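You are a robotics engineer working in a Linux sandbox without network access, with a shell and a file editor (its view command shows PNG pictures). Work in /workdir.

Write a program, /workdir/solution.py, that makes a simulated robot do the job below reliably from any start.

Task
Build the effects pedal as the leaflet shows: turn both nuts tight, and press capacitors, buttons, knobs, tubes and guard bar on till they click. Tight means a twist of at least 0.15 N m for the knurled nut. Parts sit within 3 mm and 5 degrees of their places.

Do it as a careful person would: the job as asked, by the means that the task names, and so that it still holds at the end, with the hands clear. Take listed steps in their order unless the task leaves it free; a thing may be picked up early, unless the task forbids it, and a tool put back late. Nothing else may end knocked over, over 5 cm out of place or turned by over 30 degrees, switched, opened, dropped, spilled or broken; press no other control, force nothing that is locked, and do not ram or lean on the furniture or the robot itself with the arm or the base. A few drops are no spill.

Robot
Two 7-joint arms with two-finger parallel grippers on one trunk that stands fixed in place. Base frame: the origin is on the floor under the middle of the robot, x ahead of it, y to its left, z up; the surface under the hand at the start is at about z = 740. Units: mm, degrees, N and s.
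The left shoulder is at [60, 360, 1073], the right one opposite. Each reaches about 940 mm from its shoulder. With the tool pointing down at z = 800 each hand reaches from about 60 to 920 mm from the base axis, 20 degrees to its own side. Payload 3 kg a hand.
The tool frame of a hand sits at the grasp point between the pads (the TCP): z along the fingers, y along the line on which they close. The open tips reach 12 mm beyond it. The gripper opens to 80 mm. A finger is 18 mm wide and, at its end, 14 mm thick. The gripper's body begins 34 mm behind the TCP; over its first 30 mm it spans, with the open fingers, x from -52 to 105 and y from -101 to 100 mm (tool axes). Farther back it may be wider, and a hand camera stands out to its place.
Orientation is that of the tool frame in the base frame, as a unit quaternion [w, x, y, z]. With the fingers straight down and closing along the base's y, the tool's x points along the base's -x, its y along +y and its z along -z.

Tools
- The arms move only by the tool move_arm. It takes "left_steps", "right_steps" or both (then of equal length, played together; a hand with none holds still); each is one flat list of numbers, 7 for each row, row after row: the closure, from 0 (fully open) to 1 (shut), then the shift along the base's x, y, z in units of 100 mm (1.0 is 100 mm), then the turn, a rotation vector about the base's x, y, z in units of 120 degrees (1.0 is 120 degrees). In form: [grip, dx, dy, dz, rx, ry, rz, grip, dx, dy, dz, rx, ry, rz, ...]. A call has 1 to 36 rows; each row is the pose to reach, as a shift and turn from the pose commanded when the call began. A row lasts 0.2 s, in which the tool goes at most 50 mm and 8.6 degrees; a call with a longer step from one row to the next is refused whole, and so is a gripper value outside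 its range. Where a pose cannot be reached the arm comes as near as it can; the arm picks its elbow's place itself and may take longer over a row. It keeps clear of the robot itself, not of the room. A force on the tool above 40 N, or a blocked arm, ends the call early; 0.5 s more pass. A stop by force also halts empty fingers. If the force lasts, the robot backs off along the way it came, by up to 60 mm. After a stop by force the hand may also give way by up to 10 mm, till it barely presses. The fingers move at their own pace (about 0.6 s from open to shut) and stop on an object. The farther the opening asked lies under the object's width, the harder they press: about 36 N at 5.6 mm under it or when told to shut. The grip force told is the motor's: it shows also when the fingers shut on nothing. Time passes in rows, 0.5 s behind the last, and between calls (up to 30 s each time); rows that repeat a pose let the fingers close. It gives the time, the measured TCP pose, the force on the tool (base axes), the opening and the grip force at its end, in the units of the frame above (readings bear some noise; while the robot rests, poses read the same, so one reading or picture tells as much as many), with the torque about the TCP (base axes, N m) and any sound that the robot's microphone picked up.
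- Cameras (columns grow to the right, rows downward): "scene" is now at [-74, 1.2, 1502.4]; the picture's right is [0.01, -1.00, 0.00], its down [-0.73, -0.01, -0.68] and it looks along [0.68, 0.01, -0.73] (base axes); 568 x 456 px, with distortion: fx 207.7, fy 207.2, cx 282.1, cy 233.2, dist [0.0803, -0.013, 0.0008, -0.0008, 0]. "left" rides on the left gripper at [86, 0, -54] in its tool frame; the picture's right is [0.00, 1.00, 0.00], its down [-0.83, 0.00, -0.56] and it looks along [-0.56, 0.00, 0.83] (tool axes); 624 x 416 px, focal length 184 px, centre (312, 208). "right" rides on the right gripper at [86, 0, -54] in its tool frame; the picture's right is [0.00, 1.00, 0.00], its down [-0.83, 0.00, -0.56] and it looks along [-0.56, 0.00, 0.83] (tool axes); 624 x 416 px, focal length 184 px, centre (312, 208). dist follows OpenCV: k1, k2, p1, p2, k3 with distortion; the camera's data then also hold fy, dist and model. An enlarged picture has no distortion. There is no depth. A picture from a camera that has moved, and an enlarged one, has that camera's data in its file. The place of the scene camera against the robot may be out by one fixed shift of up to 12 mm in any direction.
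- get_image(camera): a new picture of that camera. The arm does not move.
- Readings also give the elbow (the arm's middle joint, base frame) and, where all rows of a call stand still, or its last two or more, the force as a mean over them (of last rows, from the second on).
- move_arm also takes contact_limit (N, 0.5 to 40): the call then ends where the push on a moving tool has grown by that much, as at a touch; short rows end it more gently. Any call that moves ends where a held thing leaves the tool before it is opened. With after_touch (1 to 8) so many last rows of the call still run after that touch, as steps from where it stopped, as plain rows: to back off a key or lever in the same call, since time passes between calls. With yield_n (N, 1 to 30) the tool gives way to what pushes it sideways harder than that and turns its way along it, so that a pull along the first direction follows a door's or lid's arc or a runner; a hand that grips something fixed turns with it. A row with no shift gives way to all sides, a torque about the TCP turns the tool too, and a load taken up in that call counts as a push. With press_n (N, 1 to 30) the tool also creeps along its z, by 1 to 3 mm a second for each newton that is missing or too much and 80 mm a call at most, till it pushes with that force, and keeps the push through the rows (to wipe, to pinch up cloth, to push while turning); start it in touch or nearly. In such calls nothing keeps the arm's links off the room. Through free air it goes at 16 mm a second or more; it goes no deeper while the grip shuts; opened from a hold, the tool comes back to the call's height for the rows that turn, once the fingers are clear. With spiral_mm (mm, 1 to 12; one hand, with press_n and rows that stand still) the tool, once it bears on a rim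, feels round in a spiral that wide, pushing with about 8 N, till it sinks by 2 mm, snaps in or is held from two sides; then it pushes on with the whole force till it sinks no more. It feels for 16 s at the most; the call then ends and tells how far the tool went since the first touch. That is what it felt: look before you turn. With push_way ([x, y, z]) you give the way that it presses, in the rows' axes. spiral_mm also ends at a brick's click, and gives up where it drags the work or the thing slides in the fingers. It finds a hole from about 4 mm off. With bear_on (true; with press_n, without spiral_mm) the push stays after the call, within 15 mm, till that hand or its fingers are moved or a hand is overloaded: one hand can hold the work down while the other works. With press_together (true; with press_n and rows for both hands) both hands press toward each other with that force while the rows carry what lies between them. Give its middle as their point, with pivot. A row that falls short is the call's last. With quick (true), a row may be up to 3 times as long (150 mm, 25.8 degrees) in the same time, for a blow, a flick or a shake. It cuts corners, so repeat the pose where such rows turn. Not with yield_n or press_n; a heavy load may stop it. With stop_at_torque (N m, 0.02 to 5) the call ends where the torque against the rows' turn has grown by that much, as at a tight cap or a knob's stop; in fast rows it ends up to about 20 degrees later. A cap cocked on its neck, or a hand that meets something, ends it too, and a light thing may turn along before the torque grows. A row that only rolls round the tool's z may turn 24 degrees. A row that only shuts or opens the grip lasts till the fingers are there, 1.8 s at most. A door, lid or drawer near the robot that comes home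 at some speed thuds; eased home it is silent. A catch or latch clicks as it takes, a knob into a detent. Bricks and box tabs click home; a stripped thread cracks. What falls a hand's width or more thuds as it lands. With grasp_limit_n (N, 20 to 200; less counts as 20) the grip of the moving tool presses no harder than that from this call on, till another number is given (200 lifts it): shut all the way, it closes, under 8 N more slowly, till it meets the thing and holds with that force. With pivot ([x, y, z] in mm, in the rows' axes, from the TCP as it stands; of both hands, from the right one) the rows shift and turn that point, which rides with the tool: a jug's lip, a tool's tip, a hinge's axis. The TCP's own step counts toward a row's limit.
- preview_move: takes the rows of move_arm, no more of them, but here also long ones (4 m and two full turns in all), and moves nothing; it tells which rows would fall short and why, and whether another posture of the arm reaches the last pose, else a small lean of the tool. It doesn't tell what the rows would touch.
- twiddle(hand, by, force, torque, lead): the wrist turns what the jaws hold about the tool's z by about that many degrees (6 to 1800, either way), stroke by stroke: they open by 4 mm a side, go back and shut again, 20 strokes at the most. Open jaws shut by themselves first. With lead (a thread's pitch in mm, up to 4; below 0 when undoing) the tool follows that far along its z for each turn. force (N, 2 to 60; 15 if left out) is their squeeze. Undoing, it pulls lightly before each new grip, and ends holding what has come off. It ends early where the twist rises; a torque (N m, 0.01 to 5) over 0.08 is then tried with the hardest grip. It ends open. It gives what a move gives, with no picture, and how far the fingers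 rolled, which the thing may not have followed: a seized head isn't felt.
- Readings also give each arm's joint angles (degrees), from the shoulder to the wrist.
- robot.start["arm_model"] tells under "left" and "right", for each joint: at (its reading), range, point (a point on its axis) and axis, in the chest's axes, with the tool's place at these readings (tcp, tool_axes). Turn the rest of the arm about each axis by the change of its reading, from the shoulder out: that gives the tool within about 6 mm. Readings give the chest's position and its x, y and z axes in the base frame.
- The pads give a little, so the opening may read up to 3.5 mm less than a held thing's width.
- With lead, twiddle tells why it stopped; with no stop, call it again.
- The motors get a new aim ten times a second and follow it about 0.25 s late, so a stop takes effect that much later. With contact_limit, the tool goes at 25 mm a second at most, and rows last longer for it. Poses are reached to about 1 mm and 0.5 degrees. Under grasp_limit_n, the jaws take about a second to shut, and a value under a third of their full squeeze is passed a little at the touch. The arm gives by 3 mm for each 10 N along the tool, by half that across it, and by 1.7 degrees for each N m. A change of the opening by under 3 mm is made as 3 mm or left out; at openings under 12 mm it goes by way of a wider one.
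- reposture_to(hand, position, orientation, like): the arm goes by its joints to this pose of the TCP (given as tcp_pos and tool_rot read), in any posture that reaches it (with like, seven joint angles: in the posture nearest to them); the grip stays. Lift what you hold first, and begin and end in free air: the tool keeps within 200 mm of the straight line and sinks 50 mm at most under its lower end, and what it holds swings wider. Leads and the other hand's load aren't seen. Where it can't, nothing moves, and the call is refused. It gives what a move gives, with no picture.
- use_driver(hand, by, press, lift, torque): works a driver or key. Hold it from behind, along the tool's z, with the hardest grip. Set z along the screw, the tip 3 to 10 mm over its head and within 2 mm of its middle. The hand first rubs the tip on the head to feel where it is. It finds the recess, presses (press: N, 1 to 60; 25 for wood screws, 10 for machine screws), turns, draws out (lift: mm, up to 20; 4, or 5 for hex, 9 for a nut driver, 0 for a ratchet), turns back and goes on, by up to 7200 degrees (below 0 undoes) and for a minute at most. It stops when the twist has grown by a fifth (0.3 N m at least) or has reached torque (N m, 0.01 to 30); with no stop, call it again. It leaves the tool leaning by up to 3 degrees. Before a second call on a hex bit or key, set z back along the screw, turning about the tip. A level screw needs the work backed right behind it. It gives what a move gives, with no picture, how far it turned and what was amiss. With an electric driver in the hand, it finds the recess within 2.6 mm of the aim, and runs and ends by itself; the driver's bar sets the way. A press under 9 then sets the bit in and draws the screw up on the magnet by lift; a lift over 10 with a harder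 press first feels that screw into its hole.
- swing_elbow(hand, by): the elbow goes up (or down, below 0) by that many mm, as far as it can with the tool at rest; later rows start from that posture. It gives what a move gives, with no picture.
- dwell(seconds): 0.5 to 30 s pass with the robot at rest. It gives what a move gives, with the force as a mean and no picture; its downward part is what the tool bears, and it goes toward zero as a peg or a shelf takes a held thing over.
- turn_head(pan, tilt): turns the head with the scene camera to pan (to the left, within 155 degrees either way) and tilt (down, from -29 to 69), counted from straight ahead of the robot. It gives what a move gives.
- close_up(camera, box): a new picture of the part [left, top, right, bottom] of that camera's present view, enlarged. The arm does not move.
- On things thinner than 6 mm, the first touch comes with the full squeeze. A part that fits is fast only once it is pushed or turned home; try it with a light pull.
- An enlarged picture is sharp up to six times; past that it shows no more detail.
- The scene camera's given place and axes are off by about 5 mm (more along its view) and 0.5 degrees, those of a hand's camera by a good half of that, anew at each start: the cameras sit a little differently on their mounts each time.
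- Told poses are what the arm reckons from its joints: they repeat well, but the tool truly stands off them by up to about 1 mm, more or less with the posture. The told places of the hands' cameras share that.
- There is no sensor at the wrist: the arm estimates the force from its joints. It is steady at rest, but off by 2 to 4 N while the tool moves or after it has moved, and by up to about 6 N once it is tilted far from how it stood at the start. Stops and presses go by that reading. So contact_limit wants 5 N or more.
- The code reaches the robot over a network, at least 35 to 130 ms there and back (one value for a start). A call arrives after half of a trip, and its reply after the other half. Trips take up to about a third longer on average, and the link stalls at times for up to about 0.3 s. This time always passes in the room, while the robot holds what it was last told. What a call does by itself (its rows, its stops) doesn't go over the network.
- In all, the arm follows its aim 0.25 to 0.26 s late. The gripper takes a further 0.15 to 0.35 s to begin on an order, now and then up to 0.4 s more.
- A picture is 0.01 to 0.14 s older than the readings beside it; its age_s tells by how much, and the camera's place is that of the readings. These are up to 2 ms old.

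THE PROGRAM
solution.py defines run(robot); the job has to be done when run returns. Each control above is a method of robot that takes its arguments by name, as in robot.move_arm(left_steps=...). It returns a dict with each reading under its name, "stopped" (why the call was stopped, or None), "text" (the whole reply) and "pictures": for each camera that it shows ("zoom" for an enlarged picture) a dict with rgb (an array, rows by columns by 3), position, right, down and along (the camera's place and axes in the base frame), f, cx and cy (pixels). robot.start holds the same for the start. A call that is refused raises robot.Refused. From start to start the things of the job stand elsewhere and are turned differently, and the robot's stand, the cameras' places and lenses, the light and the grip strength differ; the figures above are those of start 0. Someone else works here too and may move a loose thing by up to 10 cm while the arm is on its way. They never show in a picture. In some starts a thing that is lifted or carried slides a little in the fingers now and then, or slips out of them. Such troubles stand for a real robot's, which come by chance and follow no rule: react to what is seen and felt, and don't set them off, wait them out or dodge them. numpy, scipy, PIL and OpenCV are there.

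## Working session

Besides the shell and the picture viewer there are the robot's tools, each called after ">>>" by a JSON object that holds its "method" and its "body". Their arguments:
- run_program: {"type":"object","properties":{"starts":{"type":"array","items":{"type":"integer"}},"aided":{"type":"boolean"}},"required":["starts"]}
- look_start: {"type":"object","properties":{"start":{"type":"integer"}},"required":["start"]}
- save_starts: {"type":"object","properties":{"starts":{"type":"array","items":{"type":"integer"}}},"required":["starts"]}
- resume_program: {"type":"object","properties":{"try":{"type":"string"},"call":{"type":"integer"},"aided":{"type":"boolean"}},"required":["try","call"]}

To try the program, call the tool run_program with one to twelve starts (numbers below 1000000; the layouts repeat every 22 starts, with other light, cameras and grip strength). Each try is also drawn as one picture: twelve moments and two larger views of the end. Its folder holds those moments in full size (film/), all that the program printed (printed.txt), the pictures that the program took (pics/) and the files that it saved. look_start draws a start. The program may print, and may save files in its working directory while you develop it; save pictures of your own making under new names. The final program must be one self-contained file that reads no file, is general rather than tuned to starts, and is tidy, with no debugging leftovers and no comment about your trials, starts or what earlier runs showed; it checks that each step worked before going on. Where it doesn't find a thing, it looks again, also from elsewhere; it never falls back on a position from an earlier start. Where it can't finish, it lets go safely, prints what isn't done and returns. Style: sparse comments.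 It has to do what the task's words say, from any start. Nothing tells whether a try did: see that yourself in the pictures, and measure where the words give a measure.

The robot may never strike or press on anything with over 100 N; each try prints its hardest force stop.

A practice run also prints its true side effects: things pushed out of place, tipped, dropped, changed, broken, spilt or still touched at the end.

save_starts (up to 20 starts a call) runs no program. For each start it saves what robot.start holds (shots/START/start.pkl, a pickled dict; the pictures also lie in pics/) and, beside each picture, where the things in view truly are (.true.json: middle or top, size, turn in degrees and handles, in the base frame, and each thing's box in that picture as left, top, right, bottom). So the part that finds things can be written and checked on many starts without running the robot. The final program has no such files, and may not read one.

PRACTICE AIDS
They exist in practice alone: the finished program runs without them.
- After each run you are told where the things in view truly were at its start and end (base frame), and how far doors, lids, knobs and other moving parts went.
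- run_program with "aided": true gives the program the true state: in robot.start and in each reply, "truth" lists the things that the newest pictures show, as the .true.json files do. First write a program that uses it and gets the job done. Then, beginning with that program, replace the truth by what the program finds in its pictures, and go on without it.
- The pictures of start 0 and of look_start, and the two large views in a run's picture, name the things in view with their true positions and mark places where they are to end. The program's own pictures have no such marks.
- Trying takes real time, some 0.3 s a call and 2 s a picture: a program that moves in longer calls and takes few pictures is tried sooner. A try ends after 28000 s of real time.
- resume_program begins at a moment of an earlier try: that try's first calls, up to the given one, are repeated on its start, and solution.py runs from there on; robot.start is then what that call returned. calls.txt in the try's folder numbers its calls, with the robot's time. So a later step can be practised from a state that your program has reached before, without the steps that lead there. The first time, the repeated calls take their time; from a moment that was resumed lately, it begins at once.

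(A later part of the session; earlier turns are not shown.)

View /workdir/runs/033_start115/film.png

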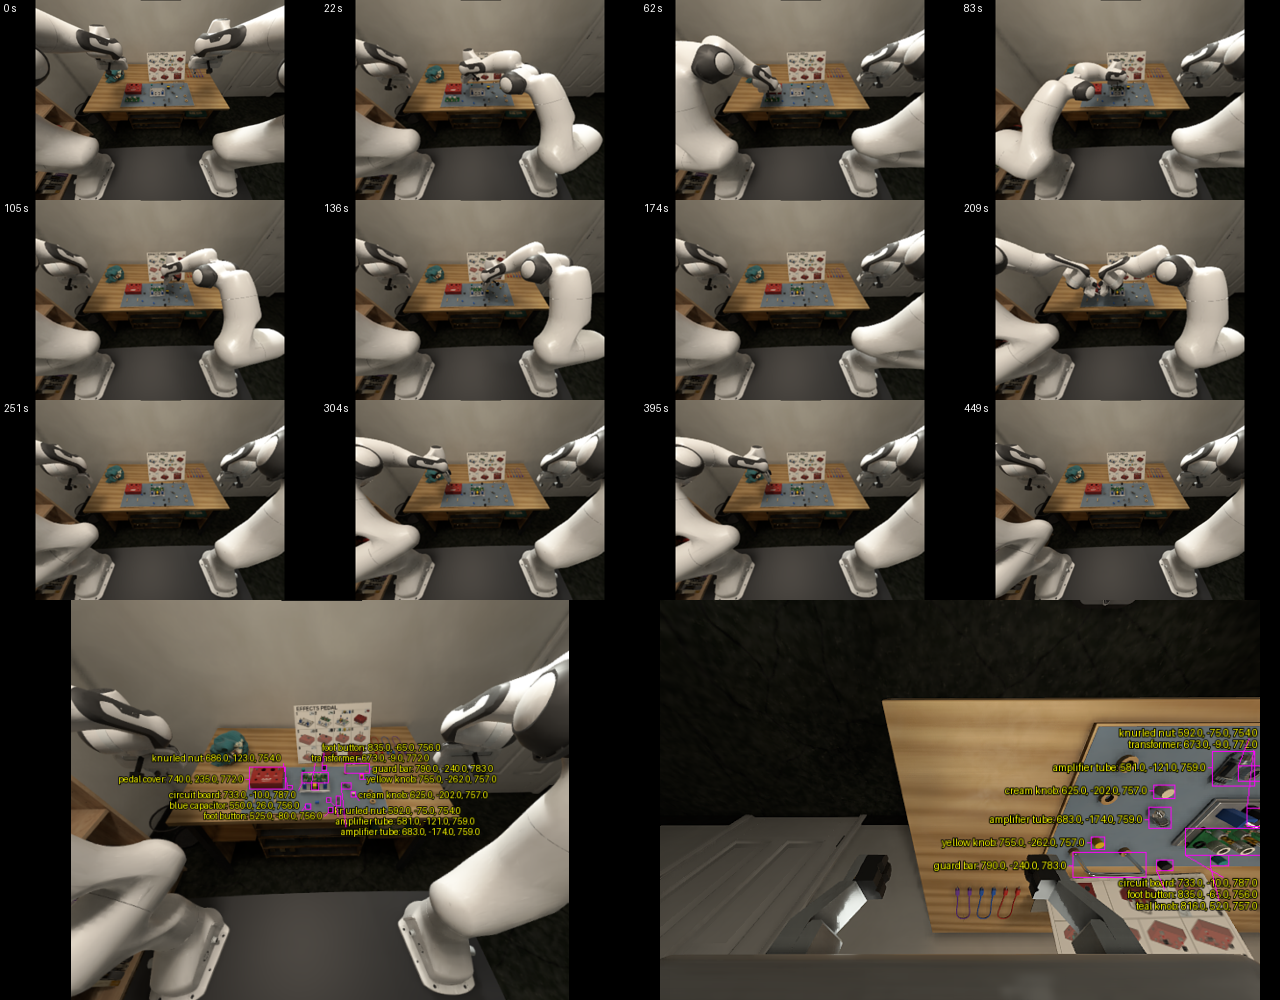

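```bash
cd /workdir && ls src && wc -l src/* && cat src/50_plans.py
```

```text
05_dev.py
10_geometry.py
20_edges.py
30_arms.py
35_parts.py
40_sight.py
50_plans.py
60_moves.py
65_watch.py
70_job.py
    36 src/05_dev.py
   168 src/10_geometry.py
   277 src/20_edges.py
   233 src/30_arms.py
   193 src/35_parts.py
   395 src/40_sight.py
   329 src/50_plans.py
   131 src/60_moves.py
   289 src/65_watch.py
   544 src/70_job.py
  2595 total


# ---------------------------------------------------------------- grasps and plans

HOVER = 42
AWKWARD = 14


class Grasp:
    """The tool's pose in a part's frame, the part's width between the pads, and which way is up in that frame.
    Tipped is how the tool leans when it lets go, if the part is to topple then."""

    def __init__(self, hold, width, cost, gaps=(10, 5), up=Z):
        self.hold, self.width, self.cost, self.gaps, self.up = hold, width, cost, gaps, up
        self.tipped, self.in_holes = None, False
        self.least = width - 4.5

    def way_out(self, tool):
        return -tool.axis if self.in_holes else rise(tool)


class Seat:
    """A part's place on its host. The part first meets the host at entry above that place, and is past every rim at play.
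    It finds its way in from up to catch aside. The camera takes it for farther off in the hand than it is, by bias."""

    def __init__(self, kind, host, place, entry, play, catch=1.2, bias=0.7):
        self.kind, self.host, self.place = kind, host, Pose(place)
        self.entry, self.play, self.catch, self.bias = entry, play, catch, bias
        self.snaps = kind not in (BOARD, TRANSFORMER, COVER, NUT)
        self.thing, self.done, self.tries = None, False, 0


def leaflet_steps():
    steps = [(BOARD, BASE, [(26, 0, 18.4)], 9, 1.6, 1.2, 0),
             (TRANSFORMER, BASE, [(-34, 0, 23.5)], 7, 2.7, 1.2, 0),
             (CAPACITOR, BOARD, [(14, 53 * s, 12) for s in SIDES], 5, 2.9, 0.6, 1.1),
             (COVER, BASE, [(0, 0, 6.3)], 62, 2.7, 1.2, 0),
             (NUT, BASE, [(*at, 52.8) for at in SWITCHES], 20, 8.5),
             (BUTTON, BASE, [(*at, 68.5) for at in SWITCHES], 7, 4),
             (CREAM_KNOB, BOARD, [(-19, 44, 40)], 11, 4.5),
             (YELLOW_KNOB, BOARD, [(-19, 0, 40)], 11, 4.5),
             (TEAL_KNOB, BOARD, [(-19, -44, 40)], 11, 4.5),
             (TUBE, BOARD, [(14, 24 * s, 42) for s in SIDES], 15, 5.2),
             (BAR, COVER, [(40, 0, 78)], 8, 5.2, 1.6, 0.5)]
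    return [Seat(kind, host, place, *fit) for kind, host, places, *fit in steps for place in places]


def pad_reach(R, direction):
    """How far the pads stand out from the TCP in a direction."""
    P = finger_points(0)
    return float(((P[P[:, 2] > -8] * vec(1, 0, 1)) @ R.T @ direction).max())


def from_above(point, width, yaw, lean, cost, gaps=(10, 5)):
    """A grasp from a part's top whose lowest pad corner is level with the point."""
    R = turn(Z, yaw) @ turn(Y, lean) @ DOWN
    return Grasp(Pose(vec(*point) + pad_reach(R, -Z) * Z, R), width, cost + abs(lean) / 10, gaps)


def from_side(kind, R, cost, offset=(0, 0, 0)):
    """A grasp of a round part that lies with its x down. One that is askew may turn the part square."""
    along, length, diameter = abs(R[2, 1]), 2 * kind.half + 3 * (kind is TUBE), 2 * kind.radius
    across = np.sqrt(1 - min(along, 1) ** 2)
    width = (diameter + 2 * PAD * along) / across if kind is TUBE and along < 0.9 else length * along + diameter * across
    grasp = Grasp(Pose(vec(*offset) + (kind.radius - 1.6 - pad_reach(R, X)) * X, R), width, cost, up=-X)
    if min(along, across) > 0.1:
        grasp.least = min(length, diameter) - 4.5
    return grasp


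def by_rods(places, leans):
    """Grasps of the bar as it lies with its x down, at places given as y, z and yaw."""
    return [Grasp(Pose(vec(depth - pad_reach(R, X), y, z), R), 8, abs(lean) / 8 + (7 - depth) / 2, (16, 8), -X)
            for y, z, yaw in places for lean in leans for depth in (7, 4.5, 2.6)
            for R in [turn(X, yaw) @ SIDEWAYS @ turn(Y, lean)]]


def through_holes(yaw, lean):
    """The cover, by the web between the holes for the tubes."""
    R = turn(Z, yaw) @ turn(Y, lean) @ DOWN
    grasp = Grasp(Pose(vec(40, 0, 40.5) - 6 * R[:, 2], R), 30, abs(lean) / 4, [4])
    grasp.in_holes = True
    return grasp


SIDEWAYS = np.array([-Z, Y, X]).T


def over_bar(lean, cost):
    R = turn(Y, lean) @ downward(90)
    grasp = Grasp(Pose(19 * Z - 3 * R[:, 2], R), 8, cost, [14])
    grasp.tipped = turn(X, 30 if R[0, 2] > 0 else -30)
    return grasp


@cache
def taking_grasps(kind):
    """For the top of a part that the other hand holds out."""
    if kind is BAR:
        return seating_grasps(kind)[:3]
    return [from_above((0, 0, 1), 2 * kind.radius, 0, lean, 0) for lean in ([0] if kind is NUT else [0, 10, 20])]


@cache
def giving_grasps(kind):
    """For the lower half of a lying part."""
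    if kind is BAR:
        return by_rods([(58 * s, -8, 0) for s in SIDES], (0, -12, 12))
    return [from_side(kind, R, lean / 8, (0, 0, -1 - pad_reach(R, Z)))
            for lean in (0, 12) for R in [SIDEWAYS @ turn(Y, -lean)]]


@cache
def seating_grasps(kind):
    leans = (0, -10, 10, -20, 20, -30, 30)
    if kind is BOARD:
        return [from_above((14, 0, 8.5), 70, yaw, lean, 0) for yaw in (0, 180) for lean in leans]
    if kind is COVER:
        return [through_holes(180, lean) for lean in (0, -8, 8, -16, 16)]
    if kind is TRANSFORMER:
        return [from_above((0, 0, z), width, yaw, lean, z / 4) for width, yaw in ((30, 90), (40, 0))
                for z in (0, 3, 5) for lean in leans]
    if kind is BAR:
        return [over_bar(lean, abs(lean) / 10) for lean in leans]
    feet = {CAPACITOR: (7.5, 11), NUT: (1.6, 3), BUTTON: (2.5, 5), TUBE: [28]}.get(kind, (3, 6))
    return [from_above((0, 0, foot - kind.half), 2 * kind.radius, 0, lean, (foot - feet[0]) / 3)
            for foot in feet for lean in ([0] if kind is NUT else leans)]


@cache
def pressing_grasps(kind):
    """The shut fingertips on a part's top."""
    top = kind.points[:, 2].max() + 1.5
    return [from_above((0, 0, top), 0, 90, lean, 0, [0]) for lean in (0, -10, 10, -20, 20, -30, 30)]


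@cache
def fetching_grasps(kind):
    """Every grasp that serves to carry a part elsewhere."""
    leans, offsets = (0, -12, 12, -24, 24, -34, 34, -44, 44), (0, -5, 5)
    if kind is TRANSFORMER:
        return [from_above(x * heading(yaw) + z * Z, width, yaw, lean, (z + 6 + abs(x)) / 3)
                for width, yaw in ((30, 90), (40, 0)) for z in (-6, 0, 4) for lean in leans for x in offsets]
    if kind is COVER:
        return seating_grasps(kind) + [through_holes(0, lean) for lean in (0, -8, 8)]
    if kind is BAR:
        places = [(58 * s, -8, yaw) for s in SIDES for yaw in (0, 180)] + list(grid((0, -32, 32), [19], (90, 270)))
        return [over_bar(lean, 6 - abs(lean) / 10) for lean in (-42, -30, -18, 18, 30, 42)] + by_rods(places, leans)
    if not kind.round:
        return seating_grasps(kind)
    upright = [from_above((x, 0, foot - kind.half), 2 * kind.radius, 0, lean, (foot + abs(x)) / 3)
               for foot in (1.6, kind.half) for lean in leans for x in offsets]
    if kind is TUBE:
        sides = [(0, 0, offsets + (-12, 12)), (90, 3, [0])]
        sides += [(s * a, 2 + a / 15, (0, -7, 7)) for a in (15, 30, 45) for s in SIDES]
    else:
        sides = [(0, 0, offsets), (90, 1, offsets)]
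        sides += [(a, 6 - abs(wrap(a - 45, 90)) / 10, [0]) for a in range(0, 180, 15) if a % 90]
    return upright + [from_side(kind, R, cost + abs(lean) / 10 + abs(x) / 3 + high / 2,
                                vec(-high, 0, x + 1.5) if kind is TUBE else turn(X, yaw) @ vec(-high, 0, x))
                      for side, cost, xs in sides for yaw in (side, side + 180) for lean in leans
                      for x in xs for high in (0, 2.5) for R in [turn(X, yaw) @ SIDEWAYS @ turn(Y, lean)]]


@cache
def righting_grasps(kind):
    """For a part that stands on a wrong face. Taken well aslant, it can be toppled onto the next one."""
    if kind is TRANSFORMER:
        faces = [(turn(axis, a), yaw + b, height, width, 12) for axis, yaw, height, width in ((Y, 0, 15, 40), (X, 90, 20, 30))
                 for a in (-90, 90) for b in (0, 180)]
    else:
        faces = [(turn(X, 180), 0, kind.half, 2 * kind.radius, kind.radius)]
    grasps = []
    for up, yaw, height, width, thickness in faces:
        for lean in (44, 0, 20, -20):
            aside = max(0, 12 - thickness) * (lean > 40)
            grasp = from_above(aside * heading(yaw) + (max(-height, height - 22) + 1.6) * Z, width, yaw, lean, 8 * (lean < 40))
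            grasp.hold, grasp.up = Pose(R=up.T) @ grasp.hold, up[2]
            grasp.tipped = turn(Y, -31 if kind is NUT else -27) if lean > 40 else None
            grasps.append(grasp)
    return grasps


def upset(thing):
    z = thing.pose.axis[2]
    return z < -0.6 if thing.kind.round else thing.kind is TRANSFORMER and z < 0.6


def alike(kind, pose):
    """The poses that a part of this kind can't be told from."""
    if kind.round and abs(pose.axis[2]) < 0.95:
        pose = Pose(pose.p, pose.R @ turn(Z, bearing(-pose.R[2])))
    step = 15 if kind.round else 180 if kind in (TRANSFORMER, BAR) else 360
    return [pose @ Pose(R=turn(Z, yaw)) for yaw in range(0, 360, step)]


def rise(tool):
    """The steepest way up between the pads."""
    return unit(Z - tool.R[:, 1] * tool.R[2, 1])


def room(bench, tool, opening, ignore=(), own=None):
    """By how much the hand is clearer of everything than it has to be, in mm."""
    fingers, body = tool @ finger_points(round(opening)), tool @ BODY
    return min(4 * (bench.over_floor(fingers).min() - 0.8), bench.clearance(fingers, (own, *ignore)).min() - 1.2,
               bench.over_floor(body).min() - 4, bench.clearance(body, ignore).min() - 4)


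def finger_room(bench, tool):
    """The same for fingers that open or shut there."""
    return min(room(bench, tool, opening) for opening in (0, 27, 54, 80))


def access(bench, tool, grasp, gaps, ignore=(), own=None):
    """The cost and the opening of coming down to a grasp."""
    best = np.inf, None
    for k, gap in enumerate(gaps):
        least = room(bench, tool, grasp.width + gap, ignore, own)
        for height, extra in ((0, 0), (8, gap), (20, gap), (HOVER, gap)):
            if least > 0:
                least = min(least, room(bench, tool.shifted(height * grasp.way_out(tool)), grasp.width + extra, ignore, own))
        if least > 0:
            best = min(best, (k + 3 * ramp(least, 3, 0), grasp.width + gap))
    return best


class Reach:
    """A way for an arm to have a part in a grasp."""

    def __init__(self, cost, arm, grasp, pose, opening=None):
        self.cost, self.arm, self.grasp, self.pose, self.opening = cost, arm, grasp, pose, opening
        self.tool = pose @ grasp.hold


def best_reach(bench, choices, poses, gaps=None, ignore=(), own=None):
    """The cheapest reach among (arm, grasp, further cost) choices and the part's poses, or None."""
    options = [Reach(cost + arm.strain(pose @ grasp.hold), arm, grasp, pose)
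               for arm, grasp, cost in choices for pose in poses if pose.R[2] @ grasp.hold.axis < -0.6]
    best = None
    for option in sorted(options, key=lambda o: o.cost):
        if option.cost >= (best.cost if best else np.inf):
            break
        cost, option.opening = access(bench, option.tool, option.grasp, gaps or option.grasp.gaps, ignore, own)
        option.cost += cost + option.arm.dread(option.tool)
        if own and np.isfinite(cost):
            eye = option.tool.shifted(HOVER * rise(option.tool)) @ EYE
            option.cost += 6 * bench.screened(option.pose @ own.kind.points, eye, [own])
        if option.cost < (best.cost if best else np.inf):
            best = option
    return best


class Planner:
    """Finds ways from where a part lies to one of some open seats."""

    def __init__(self, bench, arms, thing, seats):
        self.bench, self.arms, self.thing, self.seats = bench, arms, thing, seats
        self.kind, self.known = thing.kind, {}

    def seating(self, arm, grasp):
        if (arm, grasp) not in self.known:
            poses = [pose for seat in self.seats for pose in alike(self.kind, seat)]
            ignore = [self.thing] + self.bench.of(BOARD) * (self.kind is COVER)
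            self.known[arm, grasp] = best_reach(self.bench, [(arm, grasp, grasp.cost)], poses, [4.4], ignore)
        return self.known[arm, grasp]

    def taking(self, arm):
        """The best grasp in which to take the part from the other hand, and its cost.
        Where none gets it to a seat, it can still be stood on the mat and picked anew."""
        detour = np.inf if self.kind in (TUBE, BAR) else AWKWARD
        return min(((grasp, reach.cost if (reach := self.seating(arm, grasp)) else detour + grasp.cost)
                    for grasp in taking_grasps(self.kind)), key=lambda option: option[1])

    def lying(self, pose):
        return (self.kind.round or self.kind is BAR) and abs(pose.axis[2]) < 0.6

    def pick(self, pose):
        """The pick from which the part gets to a seat without being put down."""
        if self.kind is TRANSFORMER and pose.axis[2] < 0:
            pose = flipped(pose)
        if self.lying(pose):
            choices = [(giver, grasp, grasp.cost + self.taking(taker)[1])
                       for giver, taker in (self.arms, self.arms[::-1]) for grasp in giving_grasps(self.kind)]
        else:
            choices = [(arm, grasp, seating.cost) for arm in self.arms for grasp in seating_grasps(self.kind)
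                       if (seating := self.seating(arm, grasp))]
        return best_reach(self.bench, choices, alike(self.kind, pose), own=self.thing)


def fetching(bench, arms, thing):
    grasps = (righting_grasps if upset(thing) else fetching_grasps)(thing.kind)
    choices = [(arm, grasp, grasp.cost) for arm in arms for grasp in grasps]
    return best_reach(bench, choices, alike(thing.kind, thing.pose), own=thing)


def free_spots(bench, thing):
    """Points on bare mat with room for the thing, those that both arms reach well first."""
    bare = cv2.distanceTransform(np.pad(bench.bare, 1).astype(np.uint8), cv2.DIST_L2, 3)[1:-1, 1:-1] * CELL
    P, bare = bench.cells[::10, ::10].reshape(-1, 3), bare[::10, ::10].ravel()
    radius = thing.kind.size * (0.5 if thing.kind.big else 1)
    spare = np.minimum(bare - 0.6 * radius, bench.clearance(P + 8 * Z, [thing], 120) - radius)
    cost = np.hypot(0.7 * (P[:, 0] - 540), P[:, 1]) / 50 + 5 * ramp(spare, 35, 5)
    spots = []
    for k in np.argsort(cost):
        if spare[k] > 5 and all(norm(P[k] - p) > 40 for p in spots):
            spots.append(P[k])
    return spots


def putting(bench, arm, grasp, thing, onward=None):
    """Where the arm can put down a part that it has in a grasp; best where onward(pose) finds a cheap next pick."""
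    kind, found, topples = thing.kind, [], grasp.tipped is not None
    held = grasp.tipped @ DOWN @ grasp.hold.R.T if topples else swing(grasp.up, Z)
    flat, height = resting(kind, held)
    lift = max(1.5 - (grasp.hold @ finger_points(round(grasp.width) + 8) @ held[2]).min(),
               1.5 - (kind.points @ held[2]).min() if topples else height)
    for k, spot in enumerate(free_spots(bench, thing)[:25]):
        for yaw in range(0, 360, 45):
            rest = Pose(spot + height * Z, turn(Z, yaw) @ flat)
            there = Pose(spot + lift * Z, turn(Z, yaw) @ held)
            if bench.clearance(rest @ kind.points, [thing]).min() > 4:
                reach = best_reach(bench, [(arm, grasp, k / 3)], [there], [4 if grasp.in_holes else 6], [thing])
                following = reach and (onward(rest) if onward else reach)
                if following:
                    reach.cost += following.cost
                    found.append(reach)
        if len(found) > 5:
            break
    return min(found, key=lambda reach: reach.cost, default=None)
```

```bash
cd /workdir && cat src/05_dev.py && cat src/70*.py
```

```text
import time, pickle, numpy as np
DEV = dict(log=None, n=0, pics=[], tag='', t0=time.time(), truth=None, t=0)
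def log(*a):
    if DEV['log'] is None: DEV['log'] = open('log.txt', 'w') if DEV.get('live') else __import__('sys').stdout
    with np.printoptions(precision=1, suppress=True, linewidth=200):
        print(*[round(float(x), 2) if isinstance(x, (float, np.floating)) else x for x in a], file=DEV['log'], flush=True)
def note_call(tool, args, r):
    DEV['n'] += 1
    if r.get('truth'): DEV['truth'] = r['truth']
    DEV['t'] = r.get('t', DEV['t'])
    if tool == 'close_up': return
    h = args.get('hand') or ('left' if 'left_steps' in args else 'right')
    extra = [l[:170] for l in r['text'].split('\n') if not l.startswith(('left_', 'right_', 'chest', 'head', 't:', 'stops so far')) and 'joints allow' not in l]
    opt = {k: v for k, v in args.items() if not k.endswith('steps') and k not in ('hand', 'position', 'orientation', 'like')}
    log(f"  .{DEV['n']} {tool[:4]} {h[0]}", r.get(h + '_tcp_pos'), 'F', r.get(h + '_contact_force'), 'w', r.get(h + '_width'), 'j', [int(v) for v in r.get(h + '_joint angles', [])], opt or '', *extra)
def note_picture(p, arm):
    p.id = len(DEV['pics'])
    DEV['pics'].append(dict(n=DEV['n'], tag=DEV['tag'], hand=arm.name, tool=(p.tool.p, p.tool.R), cam=(p.mount.pose.p, p.mount.pose.R), cast=p.mount.cast,
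        arms=[((a.pose.p, a.pose.R), a.width) for a in arm.rig.arms], truth=DEV['truth'],
        loads=[a.load and (a.load.kind.name, a.in_hand.p.copy(), a.in_hand.R.copy()) for a in arm.rig.arms],
        things=[(t.kind.name, t.pose.p, t.pose.R, t.fixed) for t in DEV['job'].bench.things if t.kind.edges], level=DEV['job'].bench.level))
    DEV['tag'] = ''
    pickle.dump(DEV['pics'], open('index.pkl', 'wb'))
def true_of(name, near):
    ts = [t for t in DEV['truth'] or [] if name.split()[-1] in t['name'] and (name.split()[0] in t['name'])]
    if not ts: return ''
    t = min(ts, key=lambda t: np.linalg.norm(np.array(t['centre']) - near))
    return f"TRUE d {(np.array(t['centre']) - near).round(1)} tilt {t['tilt']} yaw {t['yaw']}"
def dump_bench(job):
    b = job.bench
    pickle.dump(dict(middle=b.middle, mat=(b.mat.p, b.mat.R), half=b.half, bare=np.packbits(b.bare), things=[(t.kind.name, t.pose.p, t.pose.R, t.kind.solids[0].__dict__ if t.kind.name == 'holder' else None) for t in b.things]), open('bench.pkl', 'wb'))
def nut_yaw(job, arm, p, step):
    if step == 260 or not DEV['truth']: return ''
    arm.look(p, 20)
    return 'YAW', [t['yaw'] for t in DEV['truth'] if 'base' in t['name'] or 'nut' in t['name'] and np.linalg.norm(np.array(t['centre']) - p) < 25]
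DEV['nut'] = nut_yaw


# ---------------------------------------------------------------- handling parts


class Handler(Watcher):
    """Picks parts up, passes them from hand to hand and puts them down."""

    def lower(self, arm, goal, way):
        """Goes gently along a way to the goal; gives how far short of it a touch stopped the hand."""
        arm.move(goal, step=3, contact_limit=7)
        return float((goal.p - arm.pose.p) @ way)

    def take(self, arm, thing, grasp):
        opening = arm.opening
        width = arm.grip(0)
        if not grasp.least < width < grasp.width + 3:
            if width < 3:
                self.bench.mistakes.append((thing.kind, thing.pose.p))
            arm.grip(opening)
            raise Lost(f"the fingers shut at {width:.0f} mm on the {thing.kind.name}")
        arm.load, arm.grasp, arm.balks = thing, grasp, 0
        arm.in_hand = aligned(thing.kind, arm.pose.inv @ thing.pose, grasp.hold.inv)
        arm.in_hand.p[1] -= (arm.in_hand @ grasp.hold.p)[1]

    def let_go(self, arm, gap):
        thing, arm.load = arm.load, None
        thing.pose = arm.pose @ arm.in_hand
        self.bench.things.append(thing)
        arm.grip(arm.grasp.width + (4 if arm.grasp.in_holes else gap))

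    def pick(self, thing, reach):
        arm, up = reach.arm, reach.grasp.way_out(reach.tool)
        arm.opening = reach.opening
        self.go(arm, reach.tool.shifted(HOVER * up))
        before, shown = thing.pose, self.landmark(thing)
        hidden_share = self.bench.screened(shown.points, arm.pose @ EYE, [thing, shown])
        there = hidden_share > 0.3 or self.update(thing, [arm.look(shown.points, 10)], 6)
        if not there or norm(before.gap(thing.pose)[:3]) > 7 or norm(before.gap(thing.pose)[3:]) > 12:
            if thing.setbacks < 2:
                raise Trouble(f"the {thing.kind.name} seems to have moved")
            thing.pose = before
        tool = thing.pose @ before.inv @ reach.tool
        clear = min(HOVER - 5, thing.bounds[1][2] - (tool @ finger_points(0))[:, 2].min() + 4)
        arm.move(tool.shifted(HOVER * up), step=10)
        arm.approach(tool.shifted((10 if reach.grasp.in_holes else clear) * up), -up)
        short = self.lower(arm, tool, -up)
        log('pick', thing.kind.name, arm.name, 'short', short, arm.pose.gap(tool))  #DEV
        if short > 3:
            arm.failures.append(reach.tool)
            raise Lost(f"the fingers met something beside the {thing.kind.name}")
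        self.take(arm, thing, reach.grasp)
        self.bench.things.remove(thing)
        arm.origin, up = arm.pose @ arm.in_hand, up if shown is thing else Z
        arm.move(arm.pose.shifted(10 * up), step=5)
        arm.move(tool.shifted(HOVER * up), step=12)

    def put_down(self, arm, pose):
        thing = arm.load
        self.go(arm, pose.shifted(HOVER * Z) @ arm.in_hand.inv)
        self.sight_load(arm)
        tool = pose @ arm.in_hand.inv
        arm.approach(tool.shifted(12 * Z))
        self.lower(arm, tool.shifted(-0.8 * Z), -Z)
        self.let_go(arm, 8)
        if arm.grasp.tipped is not None and self.landmark(thing) is thing:
            thing.pose = at_rest(thing.kind, thing.pose, self.bench)
        thing.inspected = False
        arm.move(arm.pose.shifted(HOVER * arm.grasp.way_out(arm.pose)), step=12)

    def set_aside(self, arm, onward=None):
        """Puts the load down on a free spot, or else back where it came from. The bar rather goes into its stand."""
        bench, thing, grasp = self.bench, arm.load, arm.grasp
        back = arm.origin and best_reach(bench, [(arm, grasp, 0)], alike(thing.kind, arm.origin), [4], [thing])
        spot = back if back and thing.kind is BAR and back.pose.axis[2] > 0.9 else None
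        spot = spot or onward and putting(bench, arm, grasp, thing, onward) or putting(bench, arm, grasp, thing) or back
        if not spot:
            raise Trouble(f"there is no place for the {thing.kind.name}")
        self.put_down(arm, spot.pose)

    def put_straight_down(self, arm):
        """The last resort for a load that can't be taken anywhere."""
        name = arm.load.kind.name
        self.lower(arm, Pose((*arm.pose.p[:2], self.bench.level), arm.pose.R), -Z)
        self.let_go(arm, 8)
        arm.move(arm.pose.shifted(HOVER * arm.grasp.way_out(arm.pose)), step=12)
        raise Lost(f"the {name} had to be put down where it was")

    def carry(self, thing, onward=None, bench=None):
        """Moves a part to a better place, if there is a way to; tells whether there was."""
        reach = fetching(self.bench, self.arms, thing)
        spot = reach and putting(bench or self.bench, reach.arm, reach.grasp, thing, None if upset(thing) else onward)
        log('CARRY', thing.kind.name, reach and (reach.arm.name, round(float(reach.cost), 1), reach.opening, round(angle(reach.tool.axis, -Z))), 'to', spot and spot.pose.p)  #DEV
        if spot:
            self.pick(thing, reach)
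            self.put_down(reach.arm, spot.pose)
            thing.carried = True
        return bool(spot)

    def hand_over(self, giver, grasp):
        """The giver holds the part out aslant, beside the pedal, and the other hand takes it by its top."""
        taker, thing = self.rig.other(giver), giver.load
        y = self.base.pose.p[1]
        centre = vec(590, y - 150 * np.sign(y), self.bench.level + 140)
        yaw = 0 if thing.kind is BAR else 90 * giver.side
        wanted = Pose(centre, turn(X, 45 * giver.side) @ downward(yaw)) @ grasp.hold.inv
        self.go(giver, min((wanted @ Pose(R=turn(Z, a)) @ giver.grasp.hold for a in (0, 180)), key=lambda t: t.axis[2]))
        self.sight_load(giver)
        thing.pose = aligned(thing.kind, giver.pose @ giver.in_hand, wanted)
        out, depth = thing.pose.axis, 18 if thing.kind is BAR else thing.kind.half
        taker.opening = grasp.width + 14
        self.travel(taker, (thing.pose @ grasp.hold).shifted((depth + 72) * out))
        try:
            taker.move((thing.pose @ grasp.hold).shifted((depth + 22) * out), step=15)
            picture = taker.look(thing.points, 8)
            model = BAR if thing.kind is BAR else thing.kind.untoned
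            fit = Fit(model, thing.pose, [picture], (1.5, 1.5, 1.5, 1, 1, 1), (3, 2, 1.2, 0.8, 0.5))
            log('handover', picture.id, fit.quality, fit.seen, thing.pose.gap(fit.pose), true_of(thing.kind.name, fit.pose.p))  #DEV
            if fit.quality > 0.35:
                thing.pose = aligned(thing.kind, fit.pose, thing.pose)
            tool = thing.pose @ grasp.hold
            taker.approach(tool.shifted((depth + 3) * out), -out)
            self.lower(taker, tool, -out)
            taker.move(tool)
            self.take(taker, thing, grasp)
        except Trouble:
            taker.move(taker.pose.shifted(70 * out), step=15)
            raise
        giver.load = None
        taker.origin = next((stood(stand) for stand in self.bench.of(STAND) if thing.kind is BAR), None)
        giver.grip(giver.grasp.width + 36)
        giver.move(giver.pose.shifted(-70 * giver.pose.axis - 15 * out), step=20)
        self.park(giver)
        return taker

    def free_hands(self):
        """Lifts the hands clear, and puts down what they hold."""
        for arm in self.arms:
            if room(self.bench, arm.pose, arm.width) < 10:
                way = arm.grasp.way_out(arm.pose) if arm.grasp else rise(arm.pose)
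                arm.move(arm.pose.shifted(HOVER * way), step=10)
        for arm in self.arms:
            if arm.load:
                arm.balks += 1
                if arm.balks > 2:
                    self.put_straight_down(arm)
                self.set_aside(arm)


# ---------------------------------------------------------------- fitting parts

PRESS = 35
ON_FLATS = 21.9  # the opening under which the pads lie on a nut's flats


class Fitter(Handler):
    """Takes a held part into its seat and makes it fast."""

    def planner(self, thing):
        seats = [self.place(seat) for seat in self.seats if seat.kind is thing.kind and not seat.thing]
        return Planner(self.bench, self.arms, thing, seats)

    @property
    def clicked(self):
        return "snap" in self.rig.heard or "click" in self.rig.heard

    def peek(self, arm, tool, target):
        """A pose near the tool's from which the camera looks down past the load onto the target."""
        back = -unit(tool.R[:, 0] * vec(1, 1, 0))
        P, options = target + grid((-30, 0, 30), (-30, 0, 30), [0]), []
        for shift, height in grid((0, 30, 60, 90, 120, 150), (30, 60, 90, 130)):
            pose = tool.shifted(shift * back + height * Z)
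            eye = pose @ EYE
            load = pose @ arm.in_hand
            cost = (arm.strain(pose) + angle(eye - target, Z) / 10 + norm(pose.p - tool.p) / 50
                    + 10 * hidden(load.inv @ P, load.inv @ eye, arm.load.kind.solids, -3).mean()
                    + 10 * np.mean((P - eye) @ back < -0.15 * (eye[2] - target[2])))
            options.append((cost + 20 * ramp(self.leeway(arm, pose), 12, 4), pose))
        return min(options, key=lambda option: option[0])[1]

    def line_up(self, arm):
        """Brings the load just over a seat; gives that seat and how the part is turned in it."""
        kind = arm.load.kind
        reach = self.planner(arm.load).seating(arm, arm.grasp)
        if not reach:
            raise Trouble(f"the {arm.name} hand can't bring the {kind.name} to its place")
        seat = min((s for s in self.seats if s.kind is kind and not s.thing), key=lambda s: norm(self.place(s).p - reach.pose.p))
        attitude = self.place(seat).inv @ reach.pose

        def over():
            return (self.place(seat) @ attitude).shifted((seat.entry + 12) * Z) @ arm.in_hand.inv

        self.go(arm, self.peek(arm, over(), self.place(seat).p))
        pictures = [self.look_at_pedal(arm)]
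        if not self.sight_pedal(pictures):
            raise Lost("the pedal is not where it was")
        self.sight_load(arm)
        self.travel(arm, over())
        self.sight_load(arm)
        if kind is not COVER:
            pictures.append(self.look_at_pedal(arm))
            if not self.sight_pedal(pictures, 0):
                raise Lost("the pedal is not where it was")
        host = self.member(seat.host)
        fit = self.sight_member(host, pictures, (0.5, 0.5, 0.05, 0.02, 0.02, 0.3))
        if fit.quality > 0.5:
            host.pose = fit.pose
        return seat, attitude

    def enter(self, arm, seat, place):
        """Lowers the load into its seat. Where it lands on a rim, lifts it and tries the likeliest place that is left."""
        places, height, play, landings = level_shifts(4, 0.2), seat.entry + 1.5, seat.play, []
        off = ((places + seat.bias * unit(arm.pose.R[:, 0] * vec(1, 1, 0))) ** 2).sum(1)
        prior = np.exp(-off / (2 * 0.75 ** 2)) + 0.04 * np.exp(-off / (2 * 1.8 ** 2))
        catch = ramp(np.linalg.norm(places[:, None] - places, axis=2), seat.catch, 0.45 * seat.catch)
        for _ in range(round(16 / seat.catch)):
            odds = prior * np.prod([1 - 0.9 * catch[k] for k, level in landings if level >= play], 0)
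            tool = place @ arm.in_hand.inv
            aim = tool.shifted(places[(catch @ odds).argmax()])
            arm.approach(aim.shifted(height * Z))
            self.rig.heard = ""
            self.lower(arm, aim.shifted(-3 * Z), -Z)
            miss = arm.pose.p - tool.p
            log('lower', seat.kind.name, miss, self.clicked, 'aim', (aim.p - tool.p)[:2])  #DEV
            if self.clicked or miss[2] < play:
                return miss[2] > -2.7 or self.clicked
            landings.append((np.linalg.norm((places - miss)[:, :2], axis=1).argmin(), miss[2]))
            height = min(miss[2], seat.entry) + 1.5
            arm.move(arm.pose.shifted(4 * Z), step=4)
            if seat.kind is BAR:  # it rolls at each touch, and only the rim tells how low it hangs
                play = max(play, min(miss[2] - 3, 11))
                arm.move(tool.shifted((seat.entry + 12) * Z), step=8)
                self.sight_load(arm)
        return False

    def press(self, arm, bottom):
        """Pushes straight down in steps, then rocks a little, till it clicks or the hand is down at the bottom."""
        start = aim = arm.pose.p
        sways = [0 * X] * 3 + [2 * way for way in (X, -X, Y, -Y)]
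        for _ in range(24):
            if self.clicked or not sways or arm.pose.p[2] < bottom:
                break
            lacking = PRESS - arm.force[2]
            step = 0.8 * (start + sways[0] - arm.pose.p)
            step[2] = -np.clip(0.7 * lacking, -3, 3)
            if lacking < 3:
                sways.pop(0)
            reply = arm.play([arm.pose.shifted(step)] * 2)
            aim = arm.pose.p if reply["stopped"] else aim + step
            log('pressed', arm.force, arm.pose.p - start, 'aim', aim - start, self.clicked)  #DEV
        if aim is not start:
            arm.move(arm.pose.shifted(arm.pose.p - aim), step=6)

    def insert(self, arm, seat, place):
        """Takes the load into its seat, and presses on it if it is to click; tells whether it went in."""
        entered = self.enter(arm, seat, place)
        if entered and seat.snaps:
            self.press(arm, (place @ arm.in_hand.inv).p[2] - 3)
        return entered

    def take_back_nut(self, arm):
        """A nut that slides down its stem and meets no thread is upside down, which pictures don't tell."""
        nut = arm.load
        arm.move(arm.pose.shifted(HOVER * Z), step=6)
        self.set_aside(arm)
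        nut.pose, nut.felt = flipped(nut.pose), True
        raise Trouble("the nut was upside down")

    def seat_load(self, arm):
        """Brings the load into a seat and lets go of it; gives that seat."""
        thing = arm.load
        for _ in range(2):
            seat, attitude = self.line_up(arm)
            try:
                inserted = self.insert(arm, seat, self.place(seat) @ attitude)
            except Lost as slip:
                thing.pose = (self.place(seat) @ attitude).shifted(0.6 * seat.entry * Z)
                self.bench.things.append(thing)
                raise Trouble(str(slip)) from slip
            if inserted and thing.kind is NUT and (arm.pose @ arm.in_hand).p[2] < self.place(seat).p[2] + 3:
                self.take_back_nut(arm)
            if inserted:
                self.let_go(arm, 10 if thing.kind is NUT else 4.4)
                thing.pose, thing.fixed, seat.thing = self.place(seat) @ attitude, True, thing
                return seat
            log('RETRY')  #DEV
            arm.move(arm.pose.shifted((seat.entry + 10) * Z), step=6)
        raise Trouble(f"the {thing.kind.name} does not go into its place")

    def run_down(self, arm, p, step):
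        """One stroke on the nut under the hand, with a light grip; tells whether the nut stopped and the pads rode up on it."""
        opening, stopped = arm.opening, False
        arm.roll(p + 1.8 * Z, 130)
        widths = [arm.grip(0, squeeze=20)]
        for off in range(130 - step, -131, -step):
            arm.roll(p + (1.8 - (130 - off) / 360) * Z, off)
            widths.append(arm.width)
            if stopped := widths[-1] > min(widths) + 0.7:
                break
        arm.grip(opening)
        log('nut stroke', widths, arm.pose.p - p, DEV['nut'](self, arm, p, step))  #DEV
        return stopped

    def wring(self, arm, p):
        """Turns the stopped nut with the full grip till its flats force the pads apart; tells whether it came to that.
        The squeeze times the width of a flat is more than the twist that is asked for."""
        opening, on_flats, tight = arm.opening, 0, False
        arm.roll(p + 2 * Z, 50)
        arm.grip(0)
        widths = [arm.width]  #DEV
        for _ in range(18):
            on_flats += arm.width < ON_FLATS
            if tight := on_flats > 6 or on_flats > 1 and arm.width > ON_FLATS:
                break
            arm.play([(arm.pose @ Pose(R=turn(Z, 5))).shifted(-0.25 * Z)] * 2)
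            widths.append(arm.width)  #DEV
        log('F', arm.force)  #DEV
        arm.grip(opening)
        log('nut stroke HARD', widths, arm.pose.p - p, DEV['nut'](self, arm, p, 5))  #DEV
        return tight

    def tighten(self, arm, p):
        return any(self.run_down(arm, p, step) for step in [260] * 8 + [26] * 4) and self.wring(arm, p)

    def press_home(self, arm, tool):
        """Presses a part that stands in its seat with the shut fingertips; tells whether it clicked."""
        self.rig.heard = ""
        self.lower(arm, tool.shifted(-5 * Z), -Z)
        self.press(arm, tool.p[2] - 5)
        log('PRESS HOME', arm.pose.p - tool.p, self.clicked)  #DEV
        return self.clicked

    def shown_at(self, thing, arm, sides):
        """The pose in which pictures show a part that has just been let go, or None if it is not about its seat."""
        pictures = [self.look_at_pedal(arm)]
        if not self.sight_pedal(pictures):
            self.relocate_pedal()
        for aside in (0, *sides):
            if aside:
                side = bearing(pictures[0].camera.p - thing.pose.p) + aside
                pictures.append(self.view(self.outline, 190, 4, [side], self.pedal))
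                self.sight_pedal(pictures)
            fit = self.sight_member(thing, pictures, (0.7, 0.7, 4, 2, 2, 2))
            if fit.quality > 0.45:
                return fit.pose
        return None

    def check(self, arm, seat, fast):
        """Lifts the hand off a part, and judges it by its looks and by whether it felt fast."""
        thing, seat.done = seat.thing, seat.snaps and fast
        arm.move(arm.pose.shifted((HOVER + 20) * arm.grasp.way_out(arm.pose)), step=12)
        DEV['tag'] = 'done'  #DEV
        shown = self.shown_at(thing, arm, () if seat.done else (70, -70))
        off = shown and thing.pose.gap(shown)
        there = norm(off[:3]) < 2.5 and norm(off[3:]) < 3 if shown else thing.kind is NUT
        seat.done = seat.done or there and (fast or seat.snaps and seat.tries > 0 and off[2] < 1)
        seat.tries += 1
        log('DONE' if seat.done else 'NOT DONE', thing.kind.name, true_of(thing.kind.name, thing.pose.p), 't', DEV['t'])  #DEV
        if seat.done and not seat.snaps and thing.kind is not NUT:
            thing.pose = shown
        upright = shown and norm(off[:2]) < 2.5 and norm(off[3:]) < 6
        started = seat.snaps and seat.tries < 2 and (upright or not shown) or thing.kind is NUT and (upright or fast)
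        if not seat.done and not started:
            thing.pose, thing.fixed, seat.thing, seat.tries = shown or thing.pose, False, None, 0
            raise Trouble(f"the {thing.kind.name} does not sit in its place")

    def mount(self, arm):
        seat = self.seat_load(arm)
        fast = self.clicked or not seat.snaps
        if seat.kind is NUT:
            fast = self.tighten(arm, vec(*arm.pose.p[:2], (seat.thing.pose @ seating_grasps(NUT)[0].hold).p[2]))
        self.check(arm, seat, fast)

    def finish(self, seat):
        """Goes back to a part that is in its seat but not yet fast."""
        thing = seat.thing
        grasps = (seating_grasps if seat.kind is NUT else pressing_grasps)(seat.kind)
        reach = best_reach(self.bench, [(arm, grasp, grasp.cost) for arm in self.arms for grasp in grasps],
                           alike(seat.kind, thing.pose), own=thing)
        if not reach:
            raise Trouble(f"no hand gets at the {seat.kind.name}")
        arm, hold = reach.arm, thing.pose.inv @ reach.tool
        arm.grasp, arm.opening = reach.grasp, reach.opening
        self.go(arm, reach.tool.shifted(HOVER * Z))
        if not self.sight_pedal([self.look_at_pedal(arm)]):
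            raise Lost("the pedal is not where it was")
        tool = thing.pose @ hold
        arm.approach(tool.shifted((seat.entry + 3) * Z))
        if seat.kind is NUT:
            fast = self.lower(arm, tool.shifted(1.5 * Z), -Z) < 3 and self.tighten(arm, tool.p)
        else:
            fast = self.press_home(arm, tool)
        self.check(arm, seat, fast)


# ---------------------------------------------------------------- the job


class Job(Fitter):
    """Works through the leaflet, and gets over what comes between."""

    def __init__(self, robot):
        super().__init__(robot)
        self.current, self.misses = None, Counter()

    def loose(self, kind):
        return [thing for thing in self.bench.of(kind) if not thing.fixed]

    def on_pedal(self, thing):
        return bool((abs(self.base.pose.inv @ thing.pose.p)[:2] < BASE.deck.hi[:2]).all())

    def advance(self, kind):
        """Takes one part of a kind a stage further, if one is left: to its seat, or to where it can be taken for it."""
        seats = [seat for seat in self.seats if seat.kind is kind and not seat.done]
        started = next((seat for seat in seats if seat.thing), None)
        if started and started.tries > 3:
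            raise Stuck(f"the {kind.name} does not become fast")
        if started:
            self.finish(started)
        elif seats:
            self.bring(kind)
        return bool(seats)

    def bring(self, kind):
        if not self.loose(kind):
            self.misses[kind] += 1
            raise (Lost if self.misses[kind] < 3 else Stuck)(f"no {kind.name} is to be found")
        thing = self.current = min(self.loose(kind), key=lambda t: t.setbacks - t.score - t.inspected / 2 - 3 * self.on_pedal(t))
        planner = self.planner(thing)
        if not thing.inspected:
            self.inspect(thing)
        reach = planner.pick(thing.pose)
        log('PLAN', kind.name, thing.pose.p, reach and (reach.arm.name, round(float(reach.cost), 1), reach.opening), 't', DEV['t'])  #DEV
        awkward = not reach or reach.cost > AWKWARD and not thing.carried and kind is not BAR
        if awkward and self.carry(thing, planner.pick):
            return
        if not reach:
            return self.make_room(thing)
        arm, lying = reach.arm, planner.lying(thing.pose)
        self.pick(thing, reach)
        if lying:
            arm = self.hand_over(arm, planner.taking(self.rig.other(arm))[0])
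        if planner.seating(arm, arm.grasp):
            self.mount(arm)
        else:
            self.set_aside(arm, planner.pick)

    def make_room(self, thing):
        """Moves away a neighbour that keeps the hands from a part."""
        def gap(other):
            return other.distance(thing.points).min()

        def in_the_way(others):
            return fetching(self.bench.with_things(t for t in self.bench.things if t not in others), self.arms, thing)

        near = sorted((t for t in self.bench.things if t is not thing and not t.fixed and gap(t) < 100), key=gap)
        if near and in_the_way(near):
            other = self.current = next((t for t in near if in_the_way([t])), near[0])
            self.inspect(other)
            if self.carry(other):
                return
        raise Trouble(f"there is no way to take the {thing.kind.name}")

    def grown(self, thing):
        """The bench with the pedal as it will be when it is the part's turn, and a little nearer to the part."""
        things = [t for t in self.bench.things if t not in self.pedal and (t.fixed or t.kind.round or t.kind is BAR)]
        hosts = {BASE: self.base.pose.shifted(4 * unit((thing.pose.p - self.base.pose.p) * vec(1, 1, 0)))}
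        things.append(Thing(BASE, hosts[BASE]))
        for seat in self.seats[:max(k for k, s in enumerate(self.seats) if s.kind is thing.kind)]:
            hosts[seat.kind] = hosts[seat.host] @ seat.place
            things.append(Thing(seat.kind, hosts[seat.kind]))
        return self.bench.with_things(things)

    def endangered(self, thing):
        """Whether a small part lies so close to the pedal that the hands couldn't get at it later."""
        if not thing.kind.round or thing.fixed or self.base.distance(thing.points).min() > 100:
            return False
        reach = fetching(self.grown(thing), self.arms, thing)
        return not reach or reach.cost > 12

    def clear_around(self):
        """Moves away one endangered part; tells whether there was one."""
        for thing in [t for t in self.bench.things if not t.cleared and t.setbacks < 2]:
            thing.cleared = not self.endangered(thing)
            if not thing.cleared:
                log('CLEAR', thing.kind.name, thing.pose.p)  #DEV
                self.current = thing
                self.inspect(thing)
                grown = self.grown(thing)
                self.carry(thing, bench=grown.with_things({*grown.things, *self.bench.things}))
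                thing.cleared = True
                return True
        return False

    def persist(self, step, kind, tries):
        """Repeats a step while it finds work. After a trouble frees the hands, and looks round if things have moved."""
        stale = None
        for _ in range(tries):
            self.current = None
            try:
                self.free_hands()
                if stale:
                    self.survey(stale)
                    stale = None
                if not step():
                    return True
            except Trouble as trouble:
                print(f"Setback: {trouble}.")
                log('TROUBLE', trouble)  #DEV
                DEV['troubles'] = DEV.get('troubles', 0) + 1  #DEV
                if DEV['troubles'] > 9 and step != self.withdraw: raise Stuck('too many troubles')  #DEV
                if isinstance(trouble, Lost):
                    stale = self.current.kind if self.current else stale or kind
                if self.current:
                    self.current.setbacks, self.current.inspected = self.current.setbacks + 1, False
            except (AttributeError, TypeError, ValueError, IndexError, KeyError, NameError, StopIteration, cv2.error):  #DEV
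                log('BUG', __import__('traceback').format_exc())  #DEV
        return False

    def work(self):
        if not self.persist(self.set_up, None, 3):
            raise Stuck("the pedal's base is not to be found")
        dump_bench(self)  #DEV
        for kind, count in Counter(seat.kind for seat in self.seats).items():
            if kind in (BOARD, COVER):
                self.persist(self.clear_around, kind, 10)
            if not self.persist(lambda: self.advance(kind), kind, 6 + 7 * count):
                raise Stuck(f"the {kind.name} could not be fitted")

    def withdraw(self):
        for arm in self.arms:
            self.park(arm)


def run(robot):
    job = Job(robot)
    DEV['job'] = job  #DEV
    try:
        job.work()
    except Stuck as reason:
        print(f"Stopped: {reason}.")
    job.persist(job.withdraw, None, 6)
    missing = [seat.kind.name for seat in job.seats if not seat.done]
    print("Not done: " + ", ".join(missing) if missing else "The pedal is built.")
```

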